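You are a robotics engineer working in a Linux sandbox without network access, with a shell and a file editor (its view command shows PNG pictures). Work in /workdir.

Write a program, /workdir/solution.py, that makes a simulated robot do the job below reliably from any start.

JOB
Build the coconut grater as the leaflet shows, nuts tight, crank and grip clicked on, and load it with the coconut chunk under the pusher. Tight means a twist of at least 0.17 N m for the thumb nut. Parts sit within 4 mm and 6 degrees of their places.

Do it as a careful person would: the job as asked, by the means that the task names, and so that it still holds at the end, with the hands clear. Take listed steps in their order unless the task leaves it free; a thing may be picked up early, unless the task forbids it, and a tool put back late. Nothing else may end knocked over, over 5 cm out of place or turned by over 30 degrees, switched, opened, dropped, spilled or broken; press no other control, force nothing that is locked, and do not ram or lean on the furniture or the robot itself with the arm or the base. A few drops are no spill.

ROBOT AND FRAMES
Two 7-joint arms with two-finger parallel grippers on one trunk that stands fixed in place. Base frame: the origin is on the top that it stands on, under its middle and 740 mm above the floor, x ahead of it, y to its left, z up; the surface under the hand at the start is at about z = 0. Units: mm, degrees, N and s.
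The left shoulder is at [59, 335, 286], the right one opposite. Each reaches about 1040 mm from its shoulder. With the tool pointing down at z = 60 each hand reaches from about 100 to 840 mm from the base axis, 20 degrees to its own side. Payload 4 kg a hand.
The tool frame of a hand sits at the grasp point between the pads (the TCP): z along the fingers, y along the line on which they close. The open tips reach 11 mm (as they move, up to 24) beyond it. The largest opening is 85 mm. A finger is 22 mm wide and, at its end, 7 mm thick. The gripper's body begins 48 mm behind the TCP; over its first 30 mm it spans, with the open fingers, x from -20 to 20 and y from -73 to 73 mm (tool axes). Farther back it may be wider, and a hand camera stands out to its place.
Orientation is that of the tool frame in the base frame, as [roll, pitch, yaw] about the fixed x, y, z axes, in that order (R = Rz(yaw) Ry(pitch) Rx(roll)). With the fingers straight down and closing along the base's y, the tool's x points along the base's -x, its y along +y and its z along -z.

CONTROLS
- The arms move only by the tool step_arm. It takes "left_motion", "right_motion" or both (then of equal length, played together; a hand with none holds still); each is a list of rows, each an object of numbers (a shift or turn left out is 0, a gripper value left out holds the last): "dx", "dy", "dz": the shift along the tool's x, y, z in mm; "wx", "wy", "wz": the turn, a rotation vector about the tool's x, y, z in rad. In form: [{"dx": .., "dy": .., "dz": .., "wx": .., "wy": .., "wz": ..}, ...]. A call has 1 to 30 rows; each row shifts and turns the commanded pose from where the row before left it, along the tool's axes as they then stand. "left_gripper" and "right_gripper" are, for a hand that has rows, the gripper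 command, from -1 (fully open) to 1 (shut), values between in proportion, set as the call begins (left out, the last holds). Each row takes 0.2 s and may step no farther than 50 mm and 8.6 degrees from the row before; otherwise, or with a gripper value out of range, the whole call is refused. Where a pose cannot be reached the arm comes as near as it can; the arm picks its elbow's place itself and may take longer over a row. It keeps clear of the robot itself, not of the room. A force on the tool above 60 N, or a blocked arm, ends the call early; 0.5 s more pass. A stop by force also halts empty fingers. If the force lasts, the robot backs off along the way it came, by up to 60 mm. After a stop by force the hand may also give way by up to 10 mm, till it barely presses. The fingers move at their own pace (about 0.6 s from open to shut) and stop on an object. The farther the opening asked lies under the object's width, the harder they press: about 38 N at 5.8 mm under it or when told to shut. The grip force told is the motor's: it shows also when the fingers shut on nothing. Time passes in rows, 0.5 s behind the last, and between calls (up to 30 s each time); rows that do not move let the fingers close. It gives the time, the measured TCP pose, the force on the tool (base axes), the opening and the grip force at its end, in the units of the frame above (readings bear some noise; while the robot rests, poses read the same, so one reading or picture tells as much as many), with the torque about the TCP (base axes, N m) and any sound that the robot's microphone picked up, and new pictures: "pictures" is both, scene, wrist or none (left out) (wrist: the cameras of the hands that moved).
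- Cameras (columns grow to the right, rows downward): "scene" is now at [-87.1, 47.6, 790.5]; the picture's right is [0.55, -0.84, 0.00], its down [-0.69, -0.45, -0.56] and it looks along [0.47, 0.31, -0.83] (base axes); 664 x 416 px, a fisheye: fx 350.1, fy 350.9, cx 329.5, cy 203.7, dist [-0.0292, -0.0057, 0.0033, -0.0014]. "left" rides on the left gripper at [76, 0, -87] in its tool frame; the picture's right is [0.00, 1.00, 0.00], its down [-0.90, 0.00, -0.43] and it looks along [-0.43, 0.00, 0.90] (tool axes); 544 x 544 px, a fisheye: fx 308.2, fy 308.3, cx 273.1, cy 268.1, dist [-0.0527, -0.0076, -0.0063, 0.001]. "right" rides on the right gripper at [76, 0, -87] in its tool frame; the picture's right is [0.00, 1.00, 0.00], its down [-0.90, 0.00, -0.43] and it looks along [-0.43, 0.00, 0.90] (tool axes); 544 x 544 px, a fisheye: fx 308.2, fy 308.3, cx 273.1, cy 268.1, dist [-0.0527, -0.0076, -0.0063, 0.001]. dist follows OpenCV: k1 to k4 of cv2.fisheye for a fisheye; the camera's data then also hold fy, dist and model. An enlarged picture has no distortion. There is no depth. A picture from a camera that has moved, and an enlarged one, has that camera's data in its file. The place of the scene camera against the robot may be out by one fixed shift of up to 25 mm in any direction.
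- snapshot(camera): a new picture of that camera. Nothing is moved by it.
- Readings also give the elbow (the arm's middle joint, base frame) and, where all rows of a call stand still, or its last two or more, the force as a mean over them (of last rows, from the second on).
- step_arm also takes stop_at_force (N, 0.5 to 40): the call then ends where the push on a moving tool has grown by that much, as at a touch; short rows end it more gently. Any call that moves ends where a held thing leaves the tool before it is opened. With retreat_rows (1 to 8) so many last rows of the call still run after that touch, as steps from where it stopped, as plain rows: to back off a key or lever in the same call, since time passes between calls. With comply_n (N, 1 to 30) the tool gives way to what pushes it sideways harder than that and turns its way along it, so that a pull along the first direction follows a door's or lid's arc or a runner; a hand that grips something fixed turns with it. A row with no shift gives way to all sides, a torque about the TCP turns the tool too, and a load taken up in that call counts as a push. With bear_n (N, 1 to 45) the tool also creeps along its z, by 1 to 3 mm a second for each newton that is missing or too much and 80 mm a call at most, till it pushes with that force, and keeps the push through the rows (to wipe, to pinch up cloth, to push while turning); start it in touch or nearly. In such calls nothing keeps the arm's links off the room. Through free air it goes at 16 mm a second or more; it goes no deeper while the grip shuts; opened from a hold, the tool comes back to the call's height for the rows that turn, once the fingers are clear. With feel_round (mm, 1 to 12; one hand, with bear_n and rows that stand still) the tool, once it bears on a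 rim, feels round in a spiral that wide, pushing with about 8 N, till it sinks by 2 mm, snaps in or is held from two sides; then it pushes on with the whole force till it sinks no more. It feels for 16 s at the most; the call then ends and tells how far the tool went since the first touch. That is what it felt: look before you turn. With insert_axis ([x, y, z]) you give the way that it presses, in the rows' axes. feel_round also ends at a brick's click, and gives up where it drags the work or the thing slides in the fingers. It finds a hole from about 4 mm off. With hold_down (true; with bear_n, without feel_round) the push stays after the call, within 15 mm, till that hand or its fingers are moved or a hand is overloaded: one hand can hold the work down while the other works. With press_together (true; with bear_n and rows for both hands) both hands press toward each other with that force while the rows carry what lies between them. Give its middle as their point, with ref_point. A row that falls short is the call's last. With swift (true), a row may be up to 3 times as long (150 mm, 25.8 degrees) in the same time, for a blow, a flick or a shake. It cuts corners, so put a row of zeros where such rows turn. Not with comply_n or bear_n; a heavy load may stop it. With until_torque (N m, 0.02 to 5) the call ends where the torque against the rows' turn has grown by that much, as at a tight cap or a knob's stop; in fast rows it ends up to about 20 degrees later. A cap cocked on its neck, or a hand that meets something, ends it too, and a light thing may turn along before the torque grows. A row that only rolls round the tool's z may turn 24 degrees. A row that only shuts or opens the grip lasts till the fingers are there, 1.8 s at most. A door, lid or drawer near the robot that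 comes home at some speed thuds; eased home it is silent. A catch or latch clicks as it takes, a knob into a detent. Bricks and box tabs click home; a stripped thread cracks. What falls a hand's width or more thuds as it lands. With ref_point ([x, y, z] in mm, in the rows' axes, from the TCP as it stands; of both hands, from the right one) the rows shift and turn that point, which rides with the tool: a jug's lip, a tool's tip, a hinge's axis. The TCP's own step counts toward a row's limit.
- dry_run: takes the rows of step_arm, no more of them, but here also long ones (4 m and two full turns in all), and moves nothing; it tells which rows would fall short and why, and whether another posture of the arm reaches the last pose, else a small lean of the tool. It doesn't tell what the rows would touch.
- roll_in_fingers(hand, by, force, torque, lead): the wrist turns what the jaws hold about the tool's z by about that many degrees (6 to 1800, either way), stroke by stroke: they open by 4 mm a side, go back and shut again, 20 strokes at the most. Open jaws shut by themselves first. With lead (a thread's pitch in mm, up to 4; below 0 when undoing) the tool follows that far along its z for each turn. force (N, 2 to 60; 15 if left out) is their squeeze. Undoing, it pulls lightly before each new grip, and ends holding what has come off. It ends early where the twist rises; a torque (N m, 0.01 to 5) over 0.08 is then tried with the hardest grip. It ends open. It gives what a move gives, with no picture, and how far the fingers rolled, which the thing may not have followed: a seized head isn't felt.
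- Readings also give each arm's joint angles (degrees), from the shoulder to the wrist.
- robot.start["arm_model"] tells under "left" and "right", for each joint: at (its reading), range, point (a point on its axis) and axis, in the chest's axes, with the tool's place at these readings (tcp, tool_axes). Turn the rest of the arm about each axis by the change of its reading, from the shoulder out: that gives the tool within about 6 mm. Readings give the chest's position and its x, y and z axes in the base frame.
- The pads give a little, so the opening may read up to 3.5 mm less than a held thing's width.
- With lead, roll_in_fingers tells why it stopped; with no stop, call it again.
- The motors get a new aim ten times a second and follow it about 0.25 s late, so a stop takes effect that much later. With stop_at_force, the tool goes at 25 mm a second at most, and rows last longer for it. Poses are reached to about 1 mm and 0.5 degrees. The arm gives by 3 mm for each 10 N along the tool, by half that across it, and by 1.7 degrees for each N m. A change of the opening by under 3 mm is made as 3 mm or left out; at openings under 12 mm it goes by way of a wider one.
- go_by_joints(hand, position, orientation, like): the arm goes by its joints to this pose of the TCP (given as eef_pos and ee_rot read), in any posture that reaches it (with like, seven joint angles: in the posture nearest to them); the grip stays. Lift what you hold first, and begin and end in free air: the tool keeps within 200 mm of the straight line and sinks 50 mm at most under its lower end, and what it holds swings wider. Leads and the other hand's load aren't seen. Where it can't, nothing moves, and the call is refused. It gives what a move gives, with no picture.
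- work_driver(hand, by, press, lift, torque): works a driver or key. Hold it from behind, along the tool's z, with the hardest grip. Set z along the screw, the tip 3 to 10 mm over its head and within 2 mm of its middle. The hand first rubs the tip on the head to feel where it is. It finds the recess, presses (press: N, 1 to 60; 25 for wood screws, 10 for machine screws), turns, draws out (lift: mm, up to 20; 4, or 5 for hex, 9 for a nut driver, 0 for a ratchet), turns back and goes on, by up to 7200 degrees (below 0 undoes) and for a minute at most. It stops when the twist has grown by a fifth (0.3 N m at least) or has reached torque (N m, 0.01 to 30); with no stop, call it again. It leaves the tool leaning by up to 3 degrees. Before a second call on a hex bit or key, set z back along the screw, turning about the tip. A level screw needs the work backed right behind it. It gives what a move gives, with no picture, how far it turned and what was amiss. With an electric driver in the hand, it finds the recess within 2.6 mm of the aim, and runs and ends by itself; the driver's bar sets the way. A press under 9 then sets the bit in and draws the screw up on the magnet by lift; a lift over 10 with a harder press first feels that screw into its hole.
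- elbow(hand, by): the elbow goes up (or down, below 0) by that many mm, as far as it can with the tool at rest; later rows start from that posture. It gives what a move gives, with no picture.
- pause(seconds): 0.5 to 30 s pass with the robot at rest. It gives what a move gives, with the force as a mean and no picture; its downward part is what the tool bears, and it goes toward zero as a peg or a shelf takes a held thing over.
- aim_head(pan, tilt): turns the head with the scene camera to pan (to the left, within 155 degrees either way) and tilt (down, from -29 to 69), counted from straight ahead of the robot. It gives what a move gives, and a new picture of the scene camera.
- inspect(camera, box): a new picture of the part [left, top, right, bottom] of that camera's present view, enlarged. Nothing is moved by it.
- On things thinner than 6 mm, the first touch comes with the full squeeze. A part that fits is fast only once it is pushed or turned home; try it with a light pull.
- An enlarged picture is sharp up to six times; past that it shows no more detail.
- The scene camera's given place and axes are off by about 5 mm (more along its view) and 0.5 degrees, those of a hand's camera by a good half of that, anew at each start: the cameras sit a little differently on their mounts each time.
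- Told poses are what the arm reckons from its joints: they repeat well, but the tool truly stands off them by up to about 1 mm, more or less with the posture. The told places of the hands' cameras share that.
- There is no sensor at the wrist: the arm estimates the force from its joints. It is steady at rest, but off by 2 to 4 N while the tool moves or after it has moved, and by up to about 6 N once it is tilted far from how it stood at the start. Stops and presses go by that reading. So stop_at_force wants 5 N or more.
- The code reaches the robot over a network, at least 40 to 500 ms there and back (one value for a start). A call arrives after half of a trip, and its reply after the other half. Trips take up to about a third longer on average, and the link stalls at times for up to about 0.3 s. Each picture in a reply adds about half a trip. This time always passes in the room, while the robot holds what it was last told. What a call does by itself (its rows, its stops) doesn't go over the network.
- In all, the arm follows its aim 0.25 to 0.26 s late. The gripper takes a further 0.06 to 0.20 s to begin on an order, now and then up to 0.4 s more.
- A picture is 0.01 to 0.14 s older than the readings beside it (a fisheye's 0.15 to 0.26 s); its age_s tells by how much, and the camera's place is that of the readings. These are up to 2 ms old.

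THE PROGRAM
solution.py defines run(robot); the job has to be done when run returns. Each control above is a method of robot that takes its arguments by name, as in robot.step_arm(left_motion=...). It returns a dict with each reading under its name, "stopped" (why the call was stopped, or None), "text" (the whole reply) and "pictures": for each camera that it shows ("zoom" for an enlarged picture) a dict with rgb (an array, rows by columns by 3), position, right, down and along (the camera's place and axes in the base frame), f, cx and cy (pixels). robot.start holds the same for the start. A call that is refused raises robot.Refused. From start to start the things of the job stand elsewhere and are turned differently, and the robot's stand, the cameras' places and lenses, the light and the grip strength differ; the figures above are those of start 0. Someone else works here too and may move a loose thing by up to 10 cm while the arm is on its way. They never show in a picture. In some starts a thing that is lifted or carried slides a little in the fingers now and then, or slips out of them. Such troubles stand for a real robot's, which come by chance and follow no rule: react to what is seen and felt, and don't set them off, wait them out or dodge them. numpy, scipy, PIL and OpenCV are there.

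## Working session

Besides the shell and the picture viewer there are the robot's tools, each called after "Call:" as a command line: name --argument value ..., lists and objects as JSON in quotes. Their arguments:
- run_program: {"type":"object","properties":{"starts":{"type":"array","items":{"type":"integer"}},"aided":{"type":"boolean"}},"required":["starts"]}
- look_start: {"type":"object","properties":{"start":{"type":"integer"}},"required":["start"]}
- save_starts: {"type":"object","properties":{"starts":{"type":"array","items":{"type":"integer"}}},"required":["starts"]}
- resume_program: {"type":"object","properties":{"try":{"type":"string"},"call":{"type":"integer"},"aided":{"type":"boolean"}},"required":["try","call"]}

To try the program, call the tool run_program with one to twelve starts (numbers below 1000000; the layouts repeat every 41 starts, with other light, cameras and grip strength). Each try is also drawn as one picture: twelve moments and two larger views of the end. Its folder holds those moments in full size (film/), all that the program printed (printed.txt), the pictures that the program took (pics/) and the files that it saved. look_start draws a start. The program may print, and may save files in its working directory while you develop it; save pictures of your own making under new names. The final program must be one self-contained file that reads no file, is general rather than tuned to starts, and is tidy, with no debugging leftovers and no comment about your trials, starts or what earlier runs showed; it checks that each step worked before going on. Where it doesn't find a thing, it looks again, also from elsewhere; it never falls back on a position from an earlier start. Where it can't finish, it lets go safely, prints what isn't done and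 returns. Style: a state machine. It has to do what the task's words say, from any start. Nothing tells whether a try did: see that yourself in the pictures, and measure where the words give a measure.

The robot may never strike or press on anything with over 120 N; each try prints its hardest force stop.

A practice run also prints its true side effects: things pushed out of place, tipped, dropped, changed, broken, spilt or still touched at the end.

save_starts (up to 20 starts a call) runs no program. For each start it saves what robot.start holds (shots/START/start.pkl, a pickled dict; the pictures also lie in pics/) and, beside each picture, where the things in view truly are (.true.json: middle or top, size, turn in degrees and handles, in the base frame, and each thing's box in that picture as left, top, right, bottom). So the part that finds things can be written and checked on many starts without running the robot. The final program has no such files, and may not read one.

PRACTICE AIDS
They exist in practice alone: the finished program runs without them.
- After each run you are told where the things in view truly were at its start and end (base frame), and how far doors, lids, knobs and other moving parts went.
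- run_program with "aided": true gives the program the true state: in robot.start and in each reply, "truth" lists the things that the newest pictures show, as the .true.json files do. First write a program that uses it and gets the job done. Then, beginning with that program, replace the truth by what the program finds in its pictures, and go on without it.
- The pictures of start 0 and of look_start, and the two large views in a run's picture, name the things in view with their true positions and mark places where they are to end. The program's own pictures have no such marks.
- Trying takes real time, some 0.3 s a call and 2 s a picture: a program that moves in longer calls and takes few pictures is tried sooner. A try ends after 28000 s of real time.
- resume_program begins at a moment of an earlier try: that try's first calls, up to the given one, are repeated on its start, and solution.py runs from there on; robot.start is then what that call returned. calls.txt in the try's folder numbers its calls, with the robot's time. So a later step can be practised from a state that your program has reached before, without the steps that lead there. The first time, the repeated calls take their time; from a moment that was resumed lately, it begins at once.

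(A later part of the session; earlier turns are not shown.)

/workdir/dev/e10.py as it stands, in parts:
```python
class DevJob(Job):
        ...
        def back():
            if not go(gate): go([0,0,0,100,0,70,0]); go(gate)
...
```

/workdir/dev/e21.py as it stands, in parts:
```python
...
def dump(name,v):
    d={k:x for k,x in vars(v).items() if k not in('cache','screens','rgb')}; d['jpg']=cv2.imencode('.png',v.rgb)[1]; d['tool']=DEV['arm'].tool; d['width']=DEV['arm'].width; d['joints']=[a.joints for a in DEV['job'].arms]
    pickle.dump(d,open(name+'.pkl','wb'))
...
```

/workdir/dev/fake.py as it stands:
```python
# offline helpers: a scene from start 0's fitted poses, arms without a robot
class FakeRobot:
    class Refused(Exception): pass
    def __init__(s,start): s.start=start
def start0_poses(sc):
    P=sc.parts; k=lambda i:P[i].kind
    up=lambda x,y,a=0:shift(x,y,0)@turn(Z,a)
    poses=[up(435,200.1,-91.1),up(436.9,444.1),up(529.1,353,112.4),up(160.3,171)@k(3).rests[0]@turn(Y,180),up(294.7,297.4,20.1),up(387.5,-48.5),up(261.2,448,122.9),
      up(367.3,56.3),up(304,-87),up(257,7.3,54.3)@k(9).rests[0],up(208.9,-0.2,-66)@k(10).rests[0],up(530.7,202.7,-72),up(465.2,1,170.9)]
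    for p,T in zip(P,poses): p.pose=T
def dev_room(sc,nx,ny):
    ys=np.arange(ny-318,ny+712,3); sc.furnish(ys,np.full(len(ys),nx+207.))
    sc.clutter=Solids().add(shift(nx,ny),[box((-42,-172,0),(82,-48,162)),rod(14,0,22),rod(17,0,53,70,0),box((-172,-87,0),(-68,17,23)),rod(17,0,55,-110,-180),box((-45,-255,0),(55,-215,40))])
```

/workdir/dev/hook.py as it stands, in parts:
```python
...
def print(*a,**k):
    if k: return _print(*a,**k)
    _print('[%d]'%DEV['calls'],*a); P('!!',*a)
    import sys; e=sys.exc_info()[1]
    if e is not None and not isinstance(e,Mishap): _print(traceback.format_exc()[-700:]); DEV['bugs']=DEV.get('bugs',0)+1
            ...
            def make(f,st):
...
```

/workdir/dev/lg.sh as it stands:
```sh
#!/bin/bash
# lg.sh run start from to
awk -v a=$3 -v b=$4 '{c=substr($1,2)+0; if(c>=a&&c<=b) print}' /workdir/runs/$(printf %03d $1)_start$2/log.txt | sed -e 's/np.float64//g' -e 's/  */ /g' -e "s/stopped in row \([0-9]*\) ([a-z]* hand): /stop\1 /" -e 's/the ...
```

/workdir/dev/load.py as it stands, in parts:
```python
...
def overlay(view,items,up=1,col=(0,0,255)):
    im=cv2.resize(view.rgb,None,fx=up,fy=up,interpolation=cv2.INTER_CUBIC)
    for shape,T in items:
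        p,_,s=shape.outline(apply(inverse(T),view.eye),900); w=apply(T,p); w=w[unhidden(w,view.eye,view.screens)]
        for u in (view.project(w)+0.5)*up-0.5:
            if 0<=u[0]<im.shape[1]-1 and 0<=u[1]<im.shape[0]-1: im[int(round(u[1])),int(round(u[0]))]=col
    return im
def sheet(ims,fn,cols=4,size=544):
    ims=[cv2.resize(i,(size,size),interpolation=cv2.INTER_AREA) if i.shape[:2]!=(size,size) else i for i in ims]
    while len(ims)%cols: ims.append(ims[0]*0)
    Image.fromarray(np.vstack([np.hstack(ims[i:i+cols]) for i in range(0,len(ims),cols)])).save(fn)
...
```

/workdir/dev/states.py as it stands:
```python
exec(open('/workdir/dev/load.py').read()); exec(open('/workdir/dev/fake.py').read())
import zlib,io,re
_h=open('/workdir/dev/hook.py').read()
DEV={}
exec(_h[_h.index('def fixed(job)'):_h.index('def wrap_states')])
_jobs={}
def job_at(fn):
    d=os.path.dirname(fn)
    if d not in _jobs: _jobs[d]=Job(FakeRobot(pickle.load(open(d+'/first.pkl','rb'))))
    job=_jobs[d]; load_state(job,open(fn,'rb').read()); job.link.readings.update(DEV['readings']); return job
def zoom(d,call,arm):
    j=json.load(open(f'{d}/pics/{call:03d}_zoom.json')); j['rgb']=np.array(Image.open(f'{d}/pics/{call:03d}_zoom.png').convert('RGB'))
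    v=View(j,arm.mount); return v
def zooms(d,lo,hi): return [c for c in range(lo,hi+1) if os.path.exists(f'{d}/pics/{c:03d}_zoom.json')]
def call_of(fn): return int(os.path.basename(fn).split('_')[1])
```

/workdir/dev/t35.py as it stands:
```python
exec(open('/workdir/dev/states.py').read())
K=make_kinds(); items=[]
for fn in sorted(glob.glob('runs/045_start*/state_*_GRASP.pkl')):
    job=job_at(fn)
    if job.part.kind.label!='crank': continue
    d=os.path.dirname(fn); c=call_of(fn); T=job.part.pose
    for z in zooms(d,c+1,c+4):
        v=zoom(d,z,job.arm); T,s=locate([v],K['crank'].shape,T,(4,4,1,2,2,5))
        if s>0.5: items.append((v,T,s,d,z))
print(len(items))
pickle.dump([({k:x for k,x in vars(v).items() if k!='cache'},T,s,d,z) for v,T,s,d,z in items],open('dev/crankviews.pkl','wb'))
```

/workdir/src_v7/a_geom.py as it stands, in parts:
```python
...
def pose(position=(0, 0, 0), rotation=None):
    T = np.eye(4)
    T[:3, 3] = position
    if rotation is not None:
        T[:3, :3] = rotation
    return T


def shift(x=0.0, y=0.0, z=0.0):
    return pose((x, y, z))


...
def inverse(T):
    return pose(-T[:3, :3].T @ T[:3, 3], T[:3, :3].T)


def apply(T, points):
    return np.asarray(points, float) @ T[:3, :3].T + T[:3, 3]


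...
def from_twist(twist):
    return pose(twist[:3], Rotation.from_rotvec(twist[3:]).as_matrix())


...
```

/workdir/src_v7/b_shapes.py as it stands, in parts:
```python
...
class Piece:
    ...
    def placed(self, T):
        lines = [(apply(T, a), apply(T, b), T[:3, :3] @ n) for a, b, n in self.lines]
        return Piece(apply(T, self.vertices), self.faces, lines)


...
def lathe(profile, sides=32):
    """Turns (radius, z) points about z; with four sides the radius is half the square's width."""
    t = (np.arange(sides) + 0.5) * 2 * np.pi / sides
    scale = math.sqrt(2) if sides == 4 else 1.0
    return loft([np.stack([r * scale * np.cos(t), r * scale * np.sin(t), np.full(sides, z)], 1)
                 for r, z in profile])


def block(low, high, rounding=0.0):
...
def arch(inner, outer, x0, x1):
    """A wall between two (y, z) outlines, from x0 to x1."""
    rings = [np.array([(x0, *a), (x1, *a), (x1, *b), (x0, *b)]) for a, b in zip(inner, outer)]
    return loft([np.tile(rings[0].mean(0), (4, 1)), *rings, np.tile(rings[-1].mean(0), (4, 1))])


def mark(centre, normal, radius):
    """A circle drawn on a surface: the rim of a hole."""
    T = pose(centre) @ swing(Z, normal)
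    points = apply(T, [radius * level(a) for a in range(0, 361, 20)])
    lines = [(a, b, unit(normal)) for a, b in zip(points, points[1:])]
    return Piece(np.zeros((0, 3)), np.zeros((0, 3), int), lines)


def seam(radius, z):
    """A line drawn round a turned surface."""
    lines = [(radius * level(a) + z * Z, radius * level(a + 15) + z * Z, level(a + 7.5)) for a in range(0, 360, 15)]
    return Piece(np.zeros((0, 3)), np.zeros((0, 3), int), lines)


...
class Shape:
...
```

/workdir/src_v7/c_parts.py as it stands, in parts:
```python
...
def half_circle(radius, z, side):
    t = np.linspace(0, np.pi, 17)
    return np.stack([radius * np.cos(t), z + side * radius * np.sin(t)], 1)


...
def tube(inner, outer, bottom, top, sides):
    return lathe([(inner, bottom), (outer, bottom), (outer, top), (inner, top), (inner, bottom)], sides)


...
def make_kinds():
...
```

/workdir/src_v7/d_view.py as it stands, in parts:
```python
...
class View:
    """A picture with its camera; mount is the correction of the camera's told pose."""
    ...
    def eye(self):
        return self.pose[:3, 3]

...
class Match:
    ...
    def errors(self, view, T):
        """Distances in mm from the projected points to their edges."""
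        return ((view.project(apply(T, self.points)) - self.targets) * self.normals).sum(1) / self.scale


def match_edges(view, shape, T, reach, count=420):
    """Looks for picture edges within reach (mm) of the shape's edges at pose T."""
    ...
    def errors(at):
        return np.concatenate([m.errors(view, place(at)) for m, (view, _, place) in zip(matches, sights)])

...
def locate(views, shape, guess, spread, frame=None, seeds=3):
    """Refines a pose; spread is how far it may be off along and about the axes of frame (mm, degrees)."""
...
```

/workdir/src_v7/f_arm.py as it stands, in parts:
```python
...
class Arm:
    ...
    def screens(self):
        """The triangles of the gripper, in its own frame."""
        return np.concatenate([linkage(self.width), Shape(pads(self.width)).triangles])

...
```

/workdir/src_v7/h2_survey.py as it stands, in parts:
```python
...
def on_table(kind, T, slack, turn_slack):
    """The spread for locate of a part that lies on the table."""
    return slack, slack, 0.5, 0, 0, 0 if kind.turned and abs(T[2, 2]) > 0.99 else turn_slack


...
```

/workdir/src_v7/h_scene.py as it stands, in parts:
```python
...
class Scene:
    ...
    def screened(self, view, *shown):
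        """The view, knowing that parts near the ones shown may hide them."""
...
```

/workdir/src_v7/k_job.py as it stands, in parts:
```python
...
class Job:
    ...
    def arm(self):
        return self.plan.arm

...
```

```bash
cd /workdir && python3 - <<'E'
s=open('dev/states.py').read()
s=s[:s.index('def zoom(')]+'''_maps={}
def zmap(d):
    if d not in _maps:
        cs=[int(l.split()[0]) for l in open(d+'/calls.txt') if 'inspect' in l and 'refused' not in l.lower()]
        ps=sorted(glob.glob(d+'/pics/*_zoom.json'),key=lambda f:int(os.path.basename(f).split('_')[0]))
        _maps[d]=dict(zip(cs[len(cs)-len(ps):],ps))
    return _maps[d]
def zoom(d,call,arm):
    f=zmap(d)[call]; j=json.load(open(f)); j['rgb']=np.array(Image.open(f[:-4]+'png').convert('RGB'))
    v=View(j,arm.mount); v.screens=apply(v.told@inverse(arm.camera),arm.screens()); return v
def zooms(d,lo,hi): return [c for c in range(lo,hi+1) if c in zmap(d)]
def call_of(fn): return int(os.path.basename(fn).split('_')[1])
'''
open('dev/states.py','w').write(s)
E
export OMP_NUM_THREADS=1; python3 dev/t35.py && python3 dev/t36.py
```

```text
28
3 {'px': 69.31, 'pr': 3.78, 'pl': 31.63, 'pc': 1.32, 'ae': 77.77, 'aw': 7.74, 'a0': -0.01, 'a1': 8.65, 'hr': 12.01, 'hl': 17.57, 'hc': 0.79} 0.65
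2.5 {'px': 69.01, 'pr': 3.59, 'pl': 31.72, 'pc': 1.14, 'ae': 77.86, 'aw': 7.66, 'a0': -0.06, 'a1': 8.85, 'hr': 11.92, 'hl': 17.69, 'hc': 0.57} 0.74
2 {'px': 68.97, 'pr': 3.48, 'pl': 31.71, 'pc': 0.96, 'ae': 78.11, 'aw': 7.64, 'a0': -0.06, 'a1': 8.93, 'hr': 11.9, 'hl': 17.72, 'hc': 0.45} 0.80
1.5 {'px': 69.03, 'pr': 3.45, 'pl': 31.67, 'pc': 0.91, 'ae': 78.26, 'aw': 7.65, 'a0': -0.06, 'a1': 8.99, 'hr': 11.91, 'hl': 17.73, 'hc': 0.42} 0.86
1.2 {'px': 69.08, 'pr': 3.45, 'pl': 31.6, 'pc': 0.89, 'ae': 78.31, 'aw': 7.64, 'a0': -0.06, 'a1': 9.03, 'hr': 11.92, 'hl': 17.72, 'hc': 0.41} 0.87
1 {'px': 69.09, 'pr': 3.45, 'pl': 31.54, 'pc': 0.87, 'ae': 78.31, 'aw': 7.61, 'a0': -0.06, 'a1': 9.08, 'hr': 11.93, 'hl': 17.71, 'hc': 0.41} 0.89
0.8 {'px': 69.08, 'pr': 3.45, 'pl': 31.49, 'pc': 0.85, 'ae': 78.25, 'aw': 7.59, 'a0': -0.06, 'a1': 9.11, 'hr': 11.94, 'hl': 17.7, 'hc': 0.42} 0.90
0.8 {'px': 69.06, 'pr': 3.45, 'pl': 31.44, 'pc': 0.82, 'ae': 78.2, 'aw': 7.57, 'a0': -0.07, 'a1': 9.14, 'hr': 11.95, 'hl': 17.69, 'hc': 0.44} 0.89
```

View /workdir/pics/a.jpg

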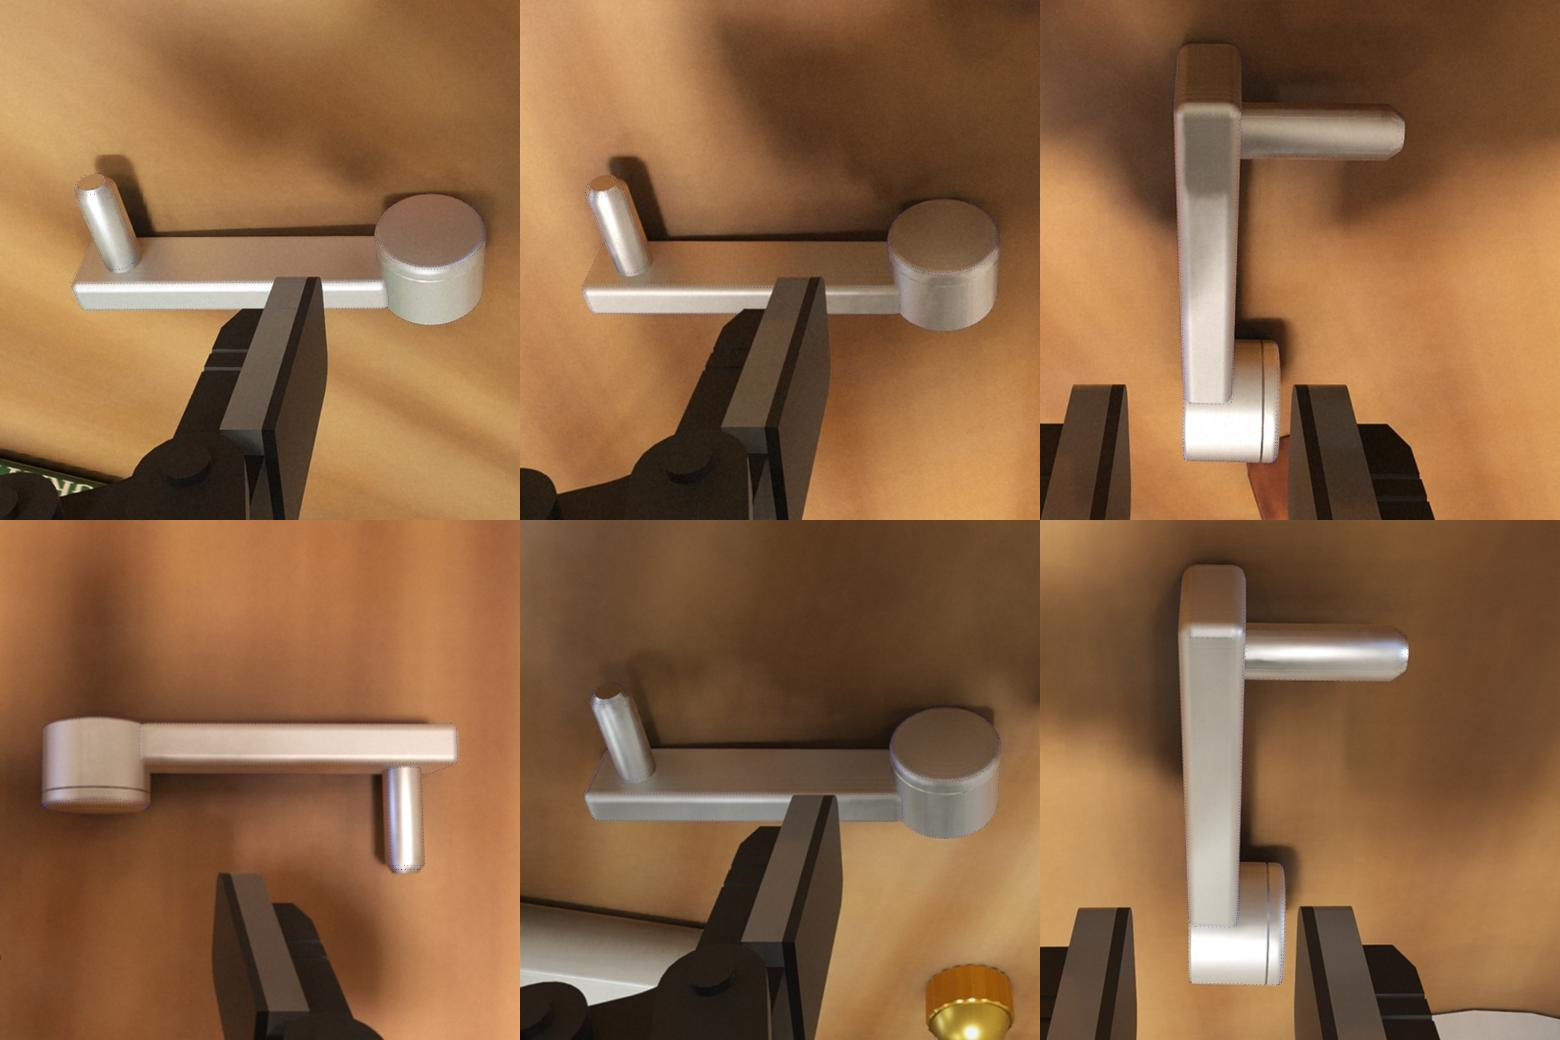

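```bash
cd /workdir && cat > dev/t35.py <<'E'
exec(open('/workdir/dev/states.py').read())
import collections
K=make_kinds(); items=collections.defaultdict(list)
for fn in sorted(glob.glob('runs/045_start*/state_*_GRASP.pkl')):
    job=job_at(fn); key=next(k for k,x in K.items() if x.label==job.part.kind.label)
    d=os.path.dirname(fn); c=call_of(fn); T=job.part.pose
    if len(items[key])>=30: continue
    for z in zooms(d,c+1,c+4):
        v=zoom(d,z,job.arm); v=job.scene.screened(v,job.part); T,s=locate([v],K[key].shape,T,on_table(K[key],T,4,5))
        if s>0.5: items[key].append(({k:x for k,x in vars(v).items() if k!='cache'},T,s,d,z))
for fn in sorted(glob.glob('runs/045_start*/state_*_ALIGN.pkl')):
    job=job_at(fn); d=os.path.dirname(fn); c=call_of(fn); b=job.scene.base
    if job.part.host is not b or job.part.kind.label=='lock pin' or len(items['base'])>=30: continue
    for z in zooms(d,c+2,c+2):
        v=job.scene.screened(zoom(d,z,job.arm),b); T,s=locate([v],b.kind.shape,b.pose,b.play)
        if s>0.5: items['base'].append(({k:x for k,x in vars(v).items() if k!='cache'},T,s,d,z))
for k,v in items.items(): print(k,len(v),np.mean([i[2] for i in v]).round(2)); pickle.dump(v,open(f'/tmp/views_{k}.pkl','wb'))
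E
export OMP_NUM_THREADS=1; time python3 dev/t35.py
cat > dev/t36.py <<'E'
exec(open('/workdir/dev/load.py').read()); exec(open('/workdir/dev/models.py').read())
key=sys.argv[1]; items=[]; D=dict(DIMS[key]); make=globals()['m_'+key]
mk=lambda D:Shape(make(**D))
for vv,T,s,d,z in pickle.load(open(f'/tmp/views_{key}.pkl','rb')):
    v=View.__new__(View); vars(v).update(vv); v.cache={}; items.append([v,T,s,d,z])
def carry(S,pts):
    a,b=S.ends[:,0],S.ends[:,1]; t=np.clip(((pts[:,None]-a)*(b-a)).sum(2)/np.maximum(S.lengths**2,1e-9),0,1)
    dist=np.linalg.norm(a+t[...,None]*(b-a)-pts[:,None],axis=2); k=dist.argmin(1); return k,t[np.arange(len(pts)),k][:,None]
tiltfree=0.02 if key in('crank','grip','pin') else 0.004
for reach in (2,2,1.5,1.5,1.2,1,0.8,0.8):
    S=mk(D); Sd={k:mk({**D,k:D[k]+0.01}) for k in D}; n=len(D); H=np.eye(n)*4; g=np.zeros(n); back=[]; sc=[]
    for it in items:
        v,T=it[:2]; m=match_edges(v,S,T,reach,500); e=m.errors(v,T); k,t=carry(S,m.points)
        Jp=np.stack([(m.errors(v,pose(T[:3,3])@from_twist(tw)@inverse(pose(T[:3,3]))@T)-e)/tw.sum() for tw in np.diag([.01]*3+[1e-4]*3)],1)
        Jd=[]
        for name,s in Sd.items():
            if s.ends.shape!=S.ends.shape: Jd.append(0*e); continue
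            m.points=s.ends[k,0]+t*(s.ends[k,1]-s.ends[k,0]); Jd.append((m.errors(v,T)-e)/0.01)
        Jd=np.stack(Jd,1); w=m.weights/(1+(e/(0.35*reach))**2)**2/max(0.25*reach,0.3)**2*0.3
        A=Jp.T@(Jp*w[:,None])+np.diag(1/np.array([3,3,0.05,tiltfree,tiltfree,.05])**2); B=Jp.T@(Jd*w[:,None]); gp=Jp.T@(w*e)
        H+=Jd.T@(Jd*w[:,None])-B.T@np.linalg.solve(A,B); g+=Jd.T@(w*e)-B.T@np.linalg.solve(A,gp); back.append((A,B,gp)); sc.append((m.weights*(abs(e)<.5)).mean())
    x=-np.linalg.solve(H,g)
    for name,dx in zip(D,x): D[name]+=dx
    for it,(A,B,gp) in zip(items,back):
        c=pose(it[1][:3,3]); it[1]=c@from_twist(-np.linalg.solve(A,gp+B@x))@inverse(c)@it[1]
print(key,{k:round(float(v),1) for k,v in D.items()},'score %.2f -> %.2f'%(np.mean([i[2] for i in items]),np.mean(sc)), 'low z %.2f'%np.mean([apply(i[1],mk(D).corners)[:,2].min() for i in items]))
def ov(v,T):
    im=overlay(v,[(mk(D),T)],1,(255,0,0)); return im
pick=[items[i] for i in np.linspace(0,len(items)-1,6).astype(int)|1 if i<len(items)]
sheet([ov(it[0],it[1]) for it in pick],f'pics/m_{key}.jpg',3,544)
E
cat > dev/models.py <<'E'
both=(1,-1)
DIMS=dict(
 base=dict(L=95,W=60,z0=1.8,z1=15.8,r=3,si=14.5,so=21.5,st=46,sx=40,ri=29,ro=31.8,rt=20.1,rx=-33,hz=31.7,hr=3.5),
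 bowl=dict(r0=26.4,z1=5,r2=37.3,z2=15.5,r3=40.8,z3=28,r4=43.2,z4=42.5,r5=40.1,r7=34.3,z7=16.5,r8=22.6,z8=3.1),
 post=dict(c=12.5,cz=2,h=13.95,H=85,t=9,tz=99,t2=7,top=101,hz=16,hr=4),
 pin=dict(h=9,L=20,rr=1.5,r=3,z1=-46,r2=1.2,z2=-51),
 cradle=dict(ri=25.7,ro=32,x0=-28,x1=22,x2=28,nw=7,nd=6.5,z=49.5,b=16.6,ew=12.1,el=66.1,e0=42.3,e1=49.3,sr=3,st=68.8,sy=56),
 hood=dict(ri=25.7,ro=32,x0=-28,x1=22,x2=28,nw=7,nd=6.5,ci=17.2,co=20.7,ct=77.8,ew=12.1,el=66.1,e0=0.2,e1=7.8,hr=3.7,sy=56),
 drum=dict(R=25.1,H=53.1,r=6,c0=65.3,c1=68.8,cr=10.6,z=90.2,rt=4.3,top=92.5),
 grip=dict(b=4.3,b2=5.9,r0=10.1,r1=10.6,z1=26,r2=12.1,z2=36.4,r3=9.2,z3=44.4,r4=8,z4=45.2),
 nut=dict(b=3.3,r0=8,z0=12.6,r1=12.2,z1=23.8,b2=4.3),
 pusher=dict(h=16,H=39.8,n=8,z1=51,k=14,z2=54,z3=64,r4=8,z4=69),
 crank=dict(px=69,pr=3.5,pc=2,pf=2.2,pl=31.5,ae=78,aw=7.5,a1=9,hr=12,hl=17.7,sz=14.5,rr=1.2),
)
def hs(z,side,ri,ro,x0,x1,x2,nw,nd):
    notch = ([(nw, z + side * nd * k / 4) for k in range(4)] + [(nw - 2*nw * k / 8, z + side * nd) for k in range(9)] + [(-nw, z + side * nd * k / 4) for k in (3, 2, 1, 0)])
    outer = half_circle(ro, z, side)
    return [arch(half_circle(ri, z, side), outer, x0, x1), arch(notch, outer, x1, x2)]
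def m_base(L,W,z0,z1,r,si,so,st,sx,ri,ro,rt,rx,hz,hr):
    return [block((-L,-W,z0),(L,W,z1),r),tube(si,so,z1,st,4).placed(shift(sx)),tube(ri,ro,z1,rt,32).placed(shift(rx)),*(mark((sx,s*so,hz),s*Y,hr) for s in both)]
def m_bowl(r0,z1,r2,z2,r3,z3,r4,z4,r5,r7,z7,r8,z8):
    return [lathe([(0,0),(r0,0),(r0,z1),(r2,z2),(r3,z3),(r4,z4),(r5,z4),(r3-3,z3),(r7,z7),(r8,z8),(0,z8)],40)]
def m_post(c,cz,h,H,t,tz,t2,top,hz,hr):
    return [lathe([(0,0),(c,0),(h,cz),(h,H),(t,H),(t,tz),(t2,top),(0,top)],4),*(mark((0,s*h,hz),s*Y,hr) for s in both)]
def m_pin(h,L,rr,r,z1,r2,z2):
    return [block((-h,-h,0),(h,h,L),rr),lathe([(0,0),(r,0),(r,z1),(r2,z2),(0,z2)],20)]
def m_cradle(ri,ro,x0,x1,x2,nw,nd,z,b,ew,el,e0,e1,sr,st,sy):
    return [*hs(z,-1,ri,ro,x0,x1,x2,nw,nd),block((-b,-b,0),(b,b,21)),*(block((-ew,min(29*s,el*s),e0),(ew,max(29*s,el*s),e1),0.8) for s in both),
        *(lathe([(0,e1),(sr,e1),(sr,st),(sr-1,st+1),(0,st+1)],16).placed(shift(0,s*sy)) for s in both)]
def m_hood(ri,ro,x0,x1,x2,nw,nd,ci,co,ct,ew,el,e0,e1,hr,sy):
    return [*hs(0,1,ri,ro,x0,x1,x2,nw,nd),tube(ci,co,24,ct,4),*(block((-ew,min(29*s,el*s),e0),(ew,max(29*s,el*s),e1),0.8) for s in both),*(mark((0,s*sy,e1),Z,hr) for s in both)]
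def m_drum(R,H,r,c0,c1,cr,z,rt,top):
    return [lathe([(0,0),(R,0),(R,H),(r,H),(r,c0),(cr,c0),(cr,c1),(r,c1),(r,z),(rt,top),(0,top)])]
def m_grip(b,b2,r0,r1,z1,r2,z2,r3,z3,r4,z4):
    return [lathe([(0,20),(b,20),(b,1.5),(b2,0),(r0,0),(r1,0.5),(r1,z1),(r2,z2),(r3,z3),(r4,z4),(0,z4)]),seam(r1+.05,z1)]
def m_nut(b,r0,z0,r1,z1,b2):
    return [lathe([(b,0),(r0,0),(r0,z0),(r1,z0),(r1,z1),(b2,z1),(b,z1-1.1),(b,0)])]
def m_pusher(h,H,n,z1,k,z2,z3,r4,z4):
    return [block((-h,-h,0),(h,h,H)),lathe([(0,H),(n,H),(n,z1),(k,z2),(k,z3),(r4,z4),(0,z4)])]
def m_crank(px,pr,pc,pf,pl,ae,aw,a1,hr,hl,sz,rr):
    return [lathe([(0,12),(6.2,12),(6.2,1.3),(7.8,0),(hr,0),(hr,hl-.5),(hr-.5,hl),(0,hl)]),seam(hr+.05,sz),block((9,-aw,0),(ae,aw,a1),rr),
       lathe([(0,a1),(pr,a1),(pr,pl-pc),(pf,pl),(0,pl)],20).placed(shift(px))]
E
(for k in base bowl post pin cradle; do python3 dev/t36.py $k; done) & (for k in hood drum grip nut pusher crank; do python3 dev/t36.py $k; done); wait
```

```text
bowl 27 0.62
post 22 0.95
pin 30 0.88
cradle 24 0.84
drum 23 0.92
hood 28 0.85
nut 30 0.97
crank 28 0.74
grip 30 0.88
chunk 16 0.89
base 19 0.74
pusher 10 0.84
base {'L': 94.8, 'W': 59.8, 'z0': 3.4, 'z1': 13.7, 'r': 0.1, 'si': 14.7, 'so': 21.4, 'st': 46.1, 'sx': 40.0, 'ri': 29.1, 'ro': 31.7, 'rt': 19.8, 'rx': -33.1, 'hz': 32.2, 'hr': 3.5} score 0.74 -> 0.82 low z 1.26
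hood {'ri': 25.7, 'ro': 32.0, 'x0': -28.0, 'x1': 20.9, 'x2': 28.0, 'nw': 6.9, 'nd': 6.6, 'ci': 17.2, 'co': 20.6, 'ct': 77.8, 'ew': 12.2, 'el': 66.1, 'e0': 0.1, 'e1': 7.7, 'hr': 3.7, 'sy': 56.0} score 0.85 -> 0.89 low z -0.33
bowl {'r0': 26.5, 'z1': 5.0, 'r2': 39.1, 'z2': 20.1, 'r3': 39.9, 'z3': 23.8, 'r4': 43.1, 'z4': 42.7, 'r5': 40.0, 'r7': 34.3, 'z7': 16.5, 'r8': 22.5, 'z8': 4.7} score 0.62 -> 0.70 low z -0.82
drum {'R': 25.1, 'H': 53.3, 'r': 6.0, 'c0': 65.4, 'c1': 68.9, 'cr': 10.5, 'z': 89.9, 'rt': 4.2, 'top': 92.5} score 0.92 -> 0.92 low z -0.14
post {'c': 12.5, 'cz': 1.9, 'h': 13.9, 'H': 85.1, 't': 9.0, 'tz': 99.4, 't2': 7.0, 'top': 101.4, 'hz': 16.3, 'hr': 4.1} score 0.95 -> 0.95 low z -0.40
grip {'b': 4.3, 'b2': 5.9, 'r0': 10.0, 'r1': 10.6, 'z1': 25.7, 'r2': 12.1, 'z2': 36.2, 'r3': 9.5, 'z3': 43.8, 'r4': 8.3, 'z4': 45.1} score 0.88 -> 0.93 low z -0.60
pin {'h': 8.8, 'L': 20.0, 'rr': -0.0, 'r': 2.7, 'z1': -47.6, 'r2': 1.3, 'z2': -51.3} score 0.88 -> 0.94 low z 0.02
nut {'b': 3.3, 'r0': 7.9, 'z0': 12.9, 'r1': 12.5, 'z1': 23.6, 'b2': 4.4} score 0.97 -> 0.99 low z -0.30
pusher {'h': 16.1, 'H': 38.9, 'n': 8.0, 'z1': 51.0, 'k': 14.1, 'z2': 53.0, 'z3': 63.1, 'r4': 8.4, 'z4': 68.4} score 0.84 -> 0.85 low z -0.05
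cradle {'ri': 25.7, 'ro': 32.1, 'x0': -27.9, 'x1': 22.1, 'x2': 27.9, 'nw': 6.8, 'nd': 6.4, 'z': 49.7, 'b': 16.6, 'ew': 12.1, 'el': 66.1, 'e0': 42.2, 'e1': 49.3, 'sr': 3.1, 'st': 68.8, 'sy': 56.0} score 0.84 -> 0.87 low z 0.01
crank {'px': 68.7, 'pr': 3.4, 'pc': 2.1, 'pf': 2.6, 'pl': 31.4, 'ae': 77.4, 'aw': 7.1, 'a1': 8.9, 'hr': 11.9, 'hl': 17.7, 'sz': 14.4, 'rr': 0.2} score 0.74 -> 0.89 low z 0.05
real	1m54.066s
user	1m48.020s
sys	0m4.361s
```

View /workdir/pics/m_base.jpg

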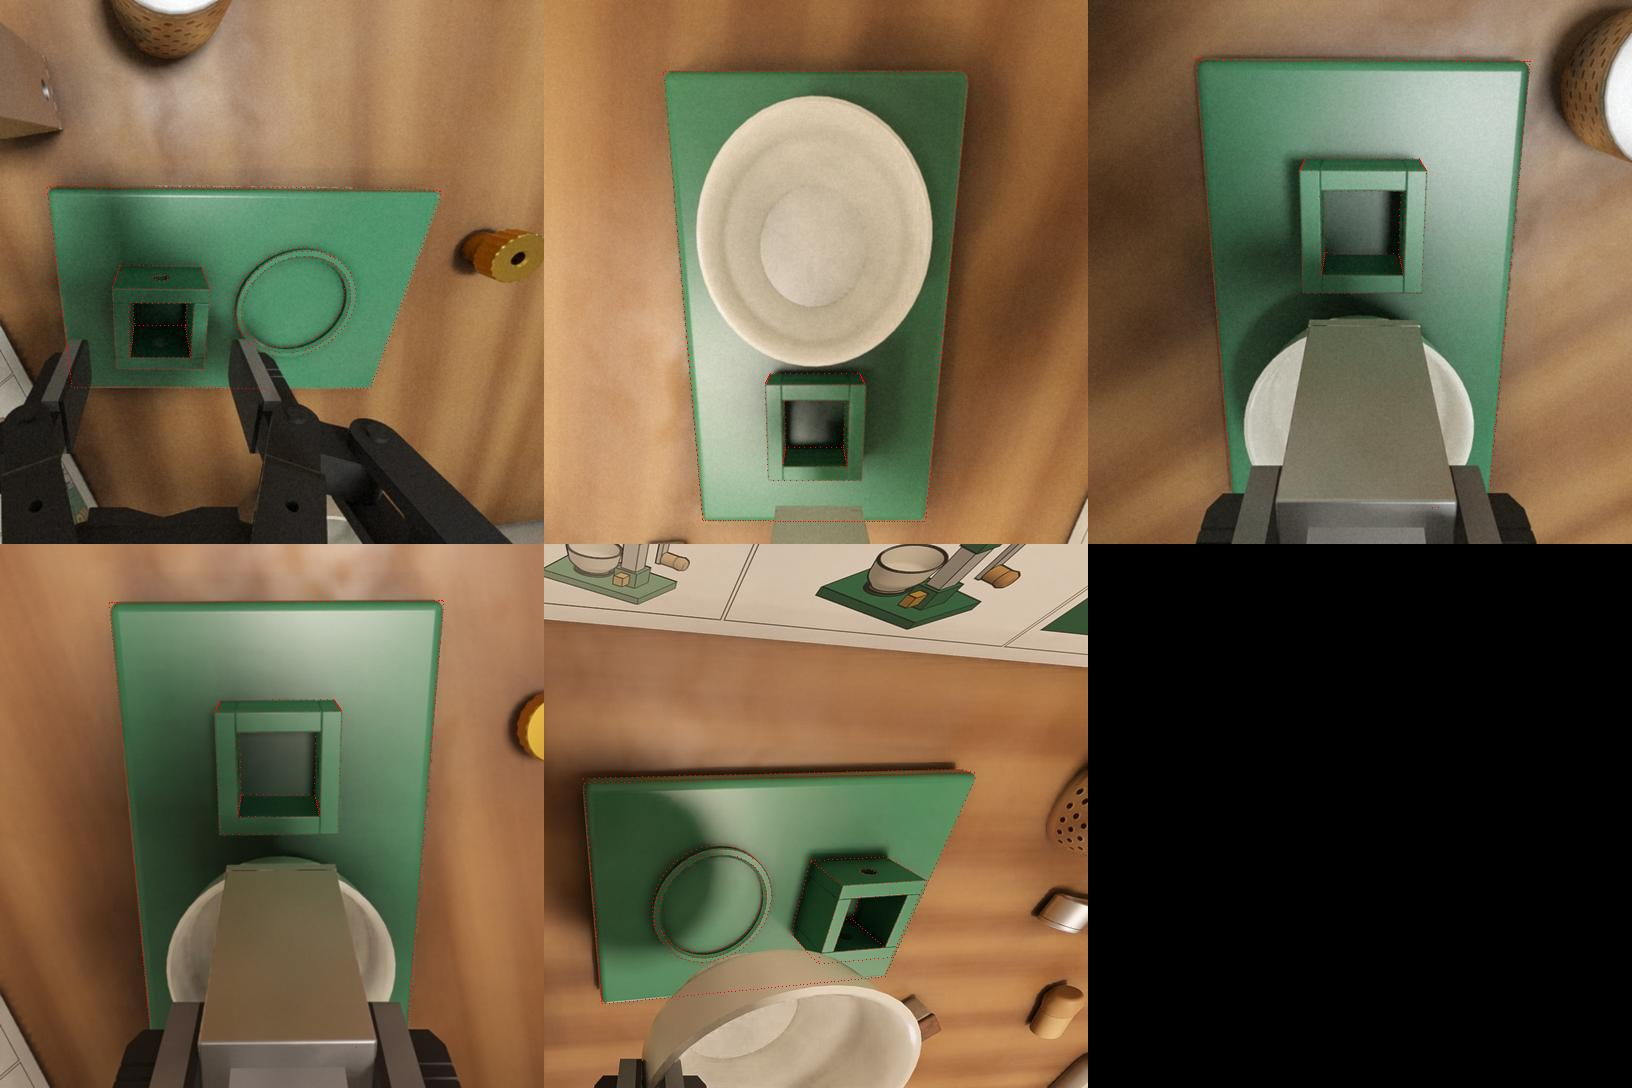

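```bash
cd /workdir && dev/lg.sh 45 8 150 215 190 | grep -v "step.*t_force': 25" | head -90
```

```text
[150 368s] locate post 0.88 d[-0.2 -0.3 -0.1] r[-0. 0.1 0. ] err[-1.5 0.5 -2.2] y-90.0 t0 #69
[150 368s] CHOOSE 
[150 368s] APPROACH lock pin 
[151 372s] GRASP lock pin left 4.2 [0.0, 0.0, -1.0]
[153 373s] locate pin 0.89 d[ 2.3 -0. -0. ] r[ 0. 0. -0.6] err[-0.1 -1.1 -0.1] y145.0 t0 #70
[155 375s] locate pin 0.90 d[-0.1 -0.3 -0. ] r[0. 0. 0.1] err[-0.2 -1.4 -0.1] y145.0 t0 #71
[156 378s] step left 10 {'t_force': 10} [548.8, 148.8, 25.4] F [2.8, -0.1, 2.1] w 32.4 0.0 
[157 379s] step left 3 {'gripper': 1.0} [548.9, 148.8, 25.6] F [2.9, -0.1, 2.6] w 18.0 35.3 
[157 379s] LIFT lock pin 
[159 384s] CARRY lock pin 
[160 384s] locate pin 0.91 d[ 0.2 1.1 -0.3] r[ 0.4 -0.1 -0.7] err[ 0.2 -0.2 -0.5] y145.0 t0 #72
[164 400s] ALIGN lock pin left 4.3 [0.02, 0.01, -1.0]
[165 400s] locate pin 0.92 d[-0.2 0.6 -0.3] r[ 0.1 -0.6 0.9] err[ 0.5 0.5 -2.8] y-89.0 t5 #73
[166 400s] locate base 0.66 d[-1. 0.7 -0.2] r[-0. -0. 1.] err[-2.2 0.6 -0.8] y-90.0 t0 #74
[167 400s] locate base 0.67 d[ 0. 0.1 -0.1] r[-0. -0. 0.1] err[-2.2 0.7 -0.9] y-90.0 t0 #75
[167 400s] INSERT lock pin 
[168 402s] lag [-0. 0.4 -1.3] -0.3 0.2 deg
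[169 402s] locate base 0.85 d[-0. -0.3 -0. ] r[-0. 0. -0.5] err[-2.2 0.4 -0.9] y-90.0 t0 #76
[170 407s] lag [ 0. -0.3 -1.1] -14.4 0.9 deg
[170 407s] step left 23 {'t_force': 8} [374.3, 104.1, 45.8] F [-0.8, -0.3, -1.8] w 18.0 35.8 ['stop17 force
[170 407s] !! insert: the lock pin stopped 10 mm short of its seat
[170 407s] RECOVER lock pin 
[172 413s] CARRY lock pin 
[173 413s] locate pin 0.91 d[0. 0.2 0.1] r[ 0. -1.1 -0.6] err[ 0.4 1. -1.9] y-89.0 t5 #77
[176 420s] go left dq 28 off 4.4 [ 30. 15. -6. 98. 1. 68. 143.] [384.0, 103.0, 260.9] []
[177 422s] ALIGN lock pin left 4.2 [-0.02, 0.01, -1.0]
[178 422s] locate pin 0.97 d[0.1 0.3 0.5] r[-0.1 0.2 0.1] err[ 0.8 0.8 -4.7] y-89.0 t9 #78
[179 422s] locate base 0.67 d[2.5 0.6 0.1] r[-0. -0. 0.2] err[ 0.3 1. -0.8] y-90.0 t0 #79
[180 422s] locate base 0.70 d[0.2 0.1 0. ] r[ 0. 0. -0.1] err[ 0.6 1.1 -0.8] y-90.0 t0 #80
[180 422s] INSERT lock pin 
[181 424s] lag [ 0. -0.1 -0.4] -0.6 0.5 deg
[182 424s] locate base 0.80 d[-0.7 -0. -0. ] r[-0. 0. 0.7] err[-0.2 1.1 -0.8] y-90.0 t0 #81
[183 426s] lag [-0. 1.1 -0.1] -54.7 0.4 deg
[183 426s] step left 23 {'t_force': 8} [336.6, 104.4, 46.4] F [-1.9, -0.9, -0.3] w 18.0 35.5 ['stop6 force
[183 426s] !! insert: the lock pin stopped 51 mm short of its seat
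[183 426s] RECOVER lock pin 
[185 430s] CARRY lock pin 
[186 430s] locate pin 0.96 d[-0.3 0. 0.1] r[-0. -0.2 -0. ] err[ 0.4 1.5 -5.1] y-89.0 t10 #82
[190 440s] ALIGN lock pin left 4.7 [-0.02, 0.01, -1.0]
[191 440s] locate pin 0.95 d[ 0.4 -0. 0.9] r[-0.2 0.1 0. ] err[ 1.4 1.6 -5.7] y-89.0 t13 #83
[192 440s] locate base 0.72 d[ 0.2 0.1 -0. ] r[ 0. -0. -0.5] err[ 0. 1.2 -0.8] y-90.0 t0 #84
[193 440s] locate base 0.63 d[ 0.6 -0.1 0.1] r[-0. 0. -0.4] err[ 0.6 1.1 -0.8] y-90.0 t0 #85
[193 440s] INSERT lock pin 
[194 442s] lag [-0. 0.2 0.4] -0.3 0.4 deg
[195 442s] locate base 0.70 d[ 1.1 -0.7 0. ] r[ 0. 0. -0.1] err[ 1.7 0.4 -0.8] y-90.0 t0 #86
[196 444s] lag [-0. 0.7 0.4] -53.8 0.4 deg
[196 444s] step left 23 {'t_force': 8} [337.4, 103.9, 46.0] F [-0.3, -0.9, -1.0] w 18.0 36.1 ['stop6 force
[196 444s] !! insert: the lock pin stopped 50 mm short of its seat
[196 444s] RECOVER lock pin 
[198 449s] CARRY lock pin 
[199 449s] locate pin 0.95 d[-0.4 0.2 0.5] r[-0.1 -0.3 -0.1] err[ 0.5 1. -5.3] y-89.0 t13 #87
[202 456s] go left dq 29 off 4.6 [ 29. 16. -6. 96. 2. 69. 143.] [386.7, 103.3, 260.5] []
[203 458s] ALIGN lock pin left 5.8 [-0.02, 0.01, -1.0]
[204 458s] locate pin 0.95 d[ 0.2 -0.3 -0.1] r[ 0.2 -0.9 -0. ] err[ 1.5 1. -6.1] y-89.0 t16 #88
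[205 458s] locate base 0.72 d[2.2 0.2 0.1] r[ 0. -0. -0.3] err[ 3.9 0.6 -0.7] y-90.0 t0 #89
[206 458s] locate base 0.68 d[ 0. 0. -0.] r[-0. -0. -0.1] err[ 4. 0.6 -0.7] y-90.0 t0 #90
[206 458s] INSERT lock pin 
[207 460s] lag [0. 1. 0.4] -0.2 0.4 deg
[208 460s] locate base 0.77 d[-2.3 -0.2 -0.1] r[ 0. -0. 0.2] err[ 1.6 0.4 -0.8] y-90.0 t0 #91
[209 462s] lag [-0. 0.9 0.4] -53.8 0.4 deg
[209 462s] step left 23 {'t_force': 8} [341.0, 106.3, 45.2] F [0.2, -0.9, -0.6] w 18.0 35.8 ['stop6 force
[209 462s] !! insert: the lock pin stopped 50 mm short of its seat
[209 462s] RECOVER lock pin 
[211 466s] CARRY lock pin 
[212 466s] locate pin 0.94 d[-0.3 0.3 -0.3] r[-0.2 -0.7 0.1] err[ 1.5 1. -7.3] y-90.0 t19 #92
```

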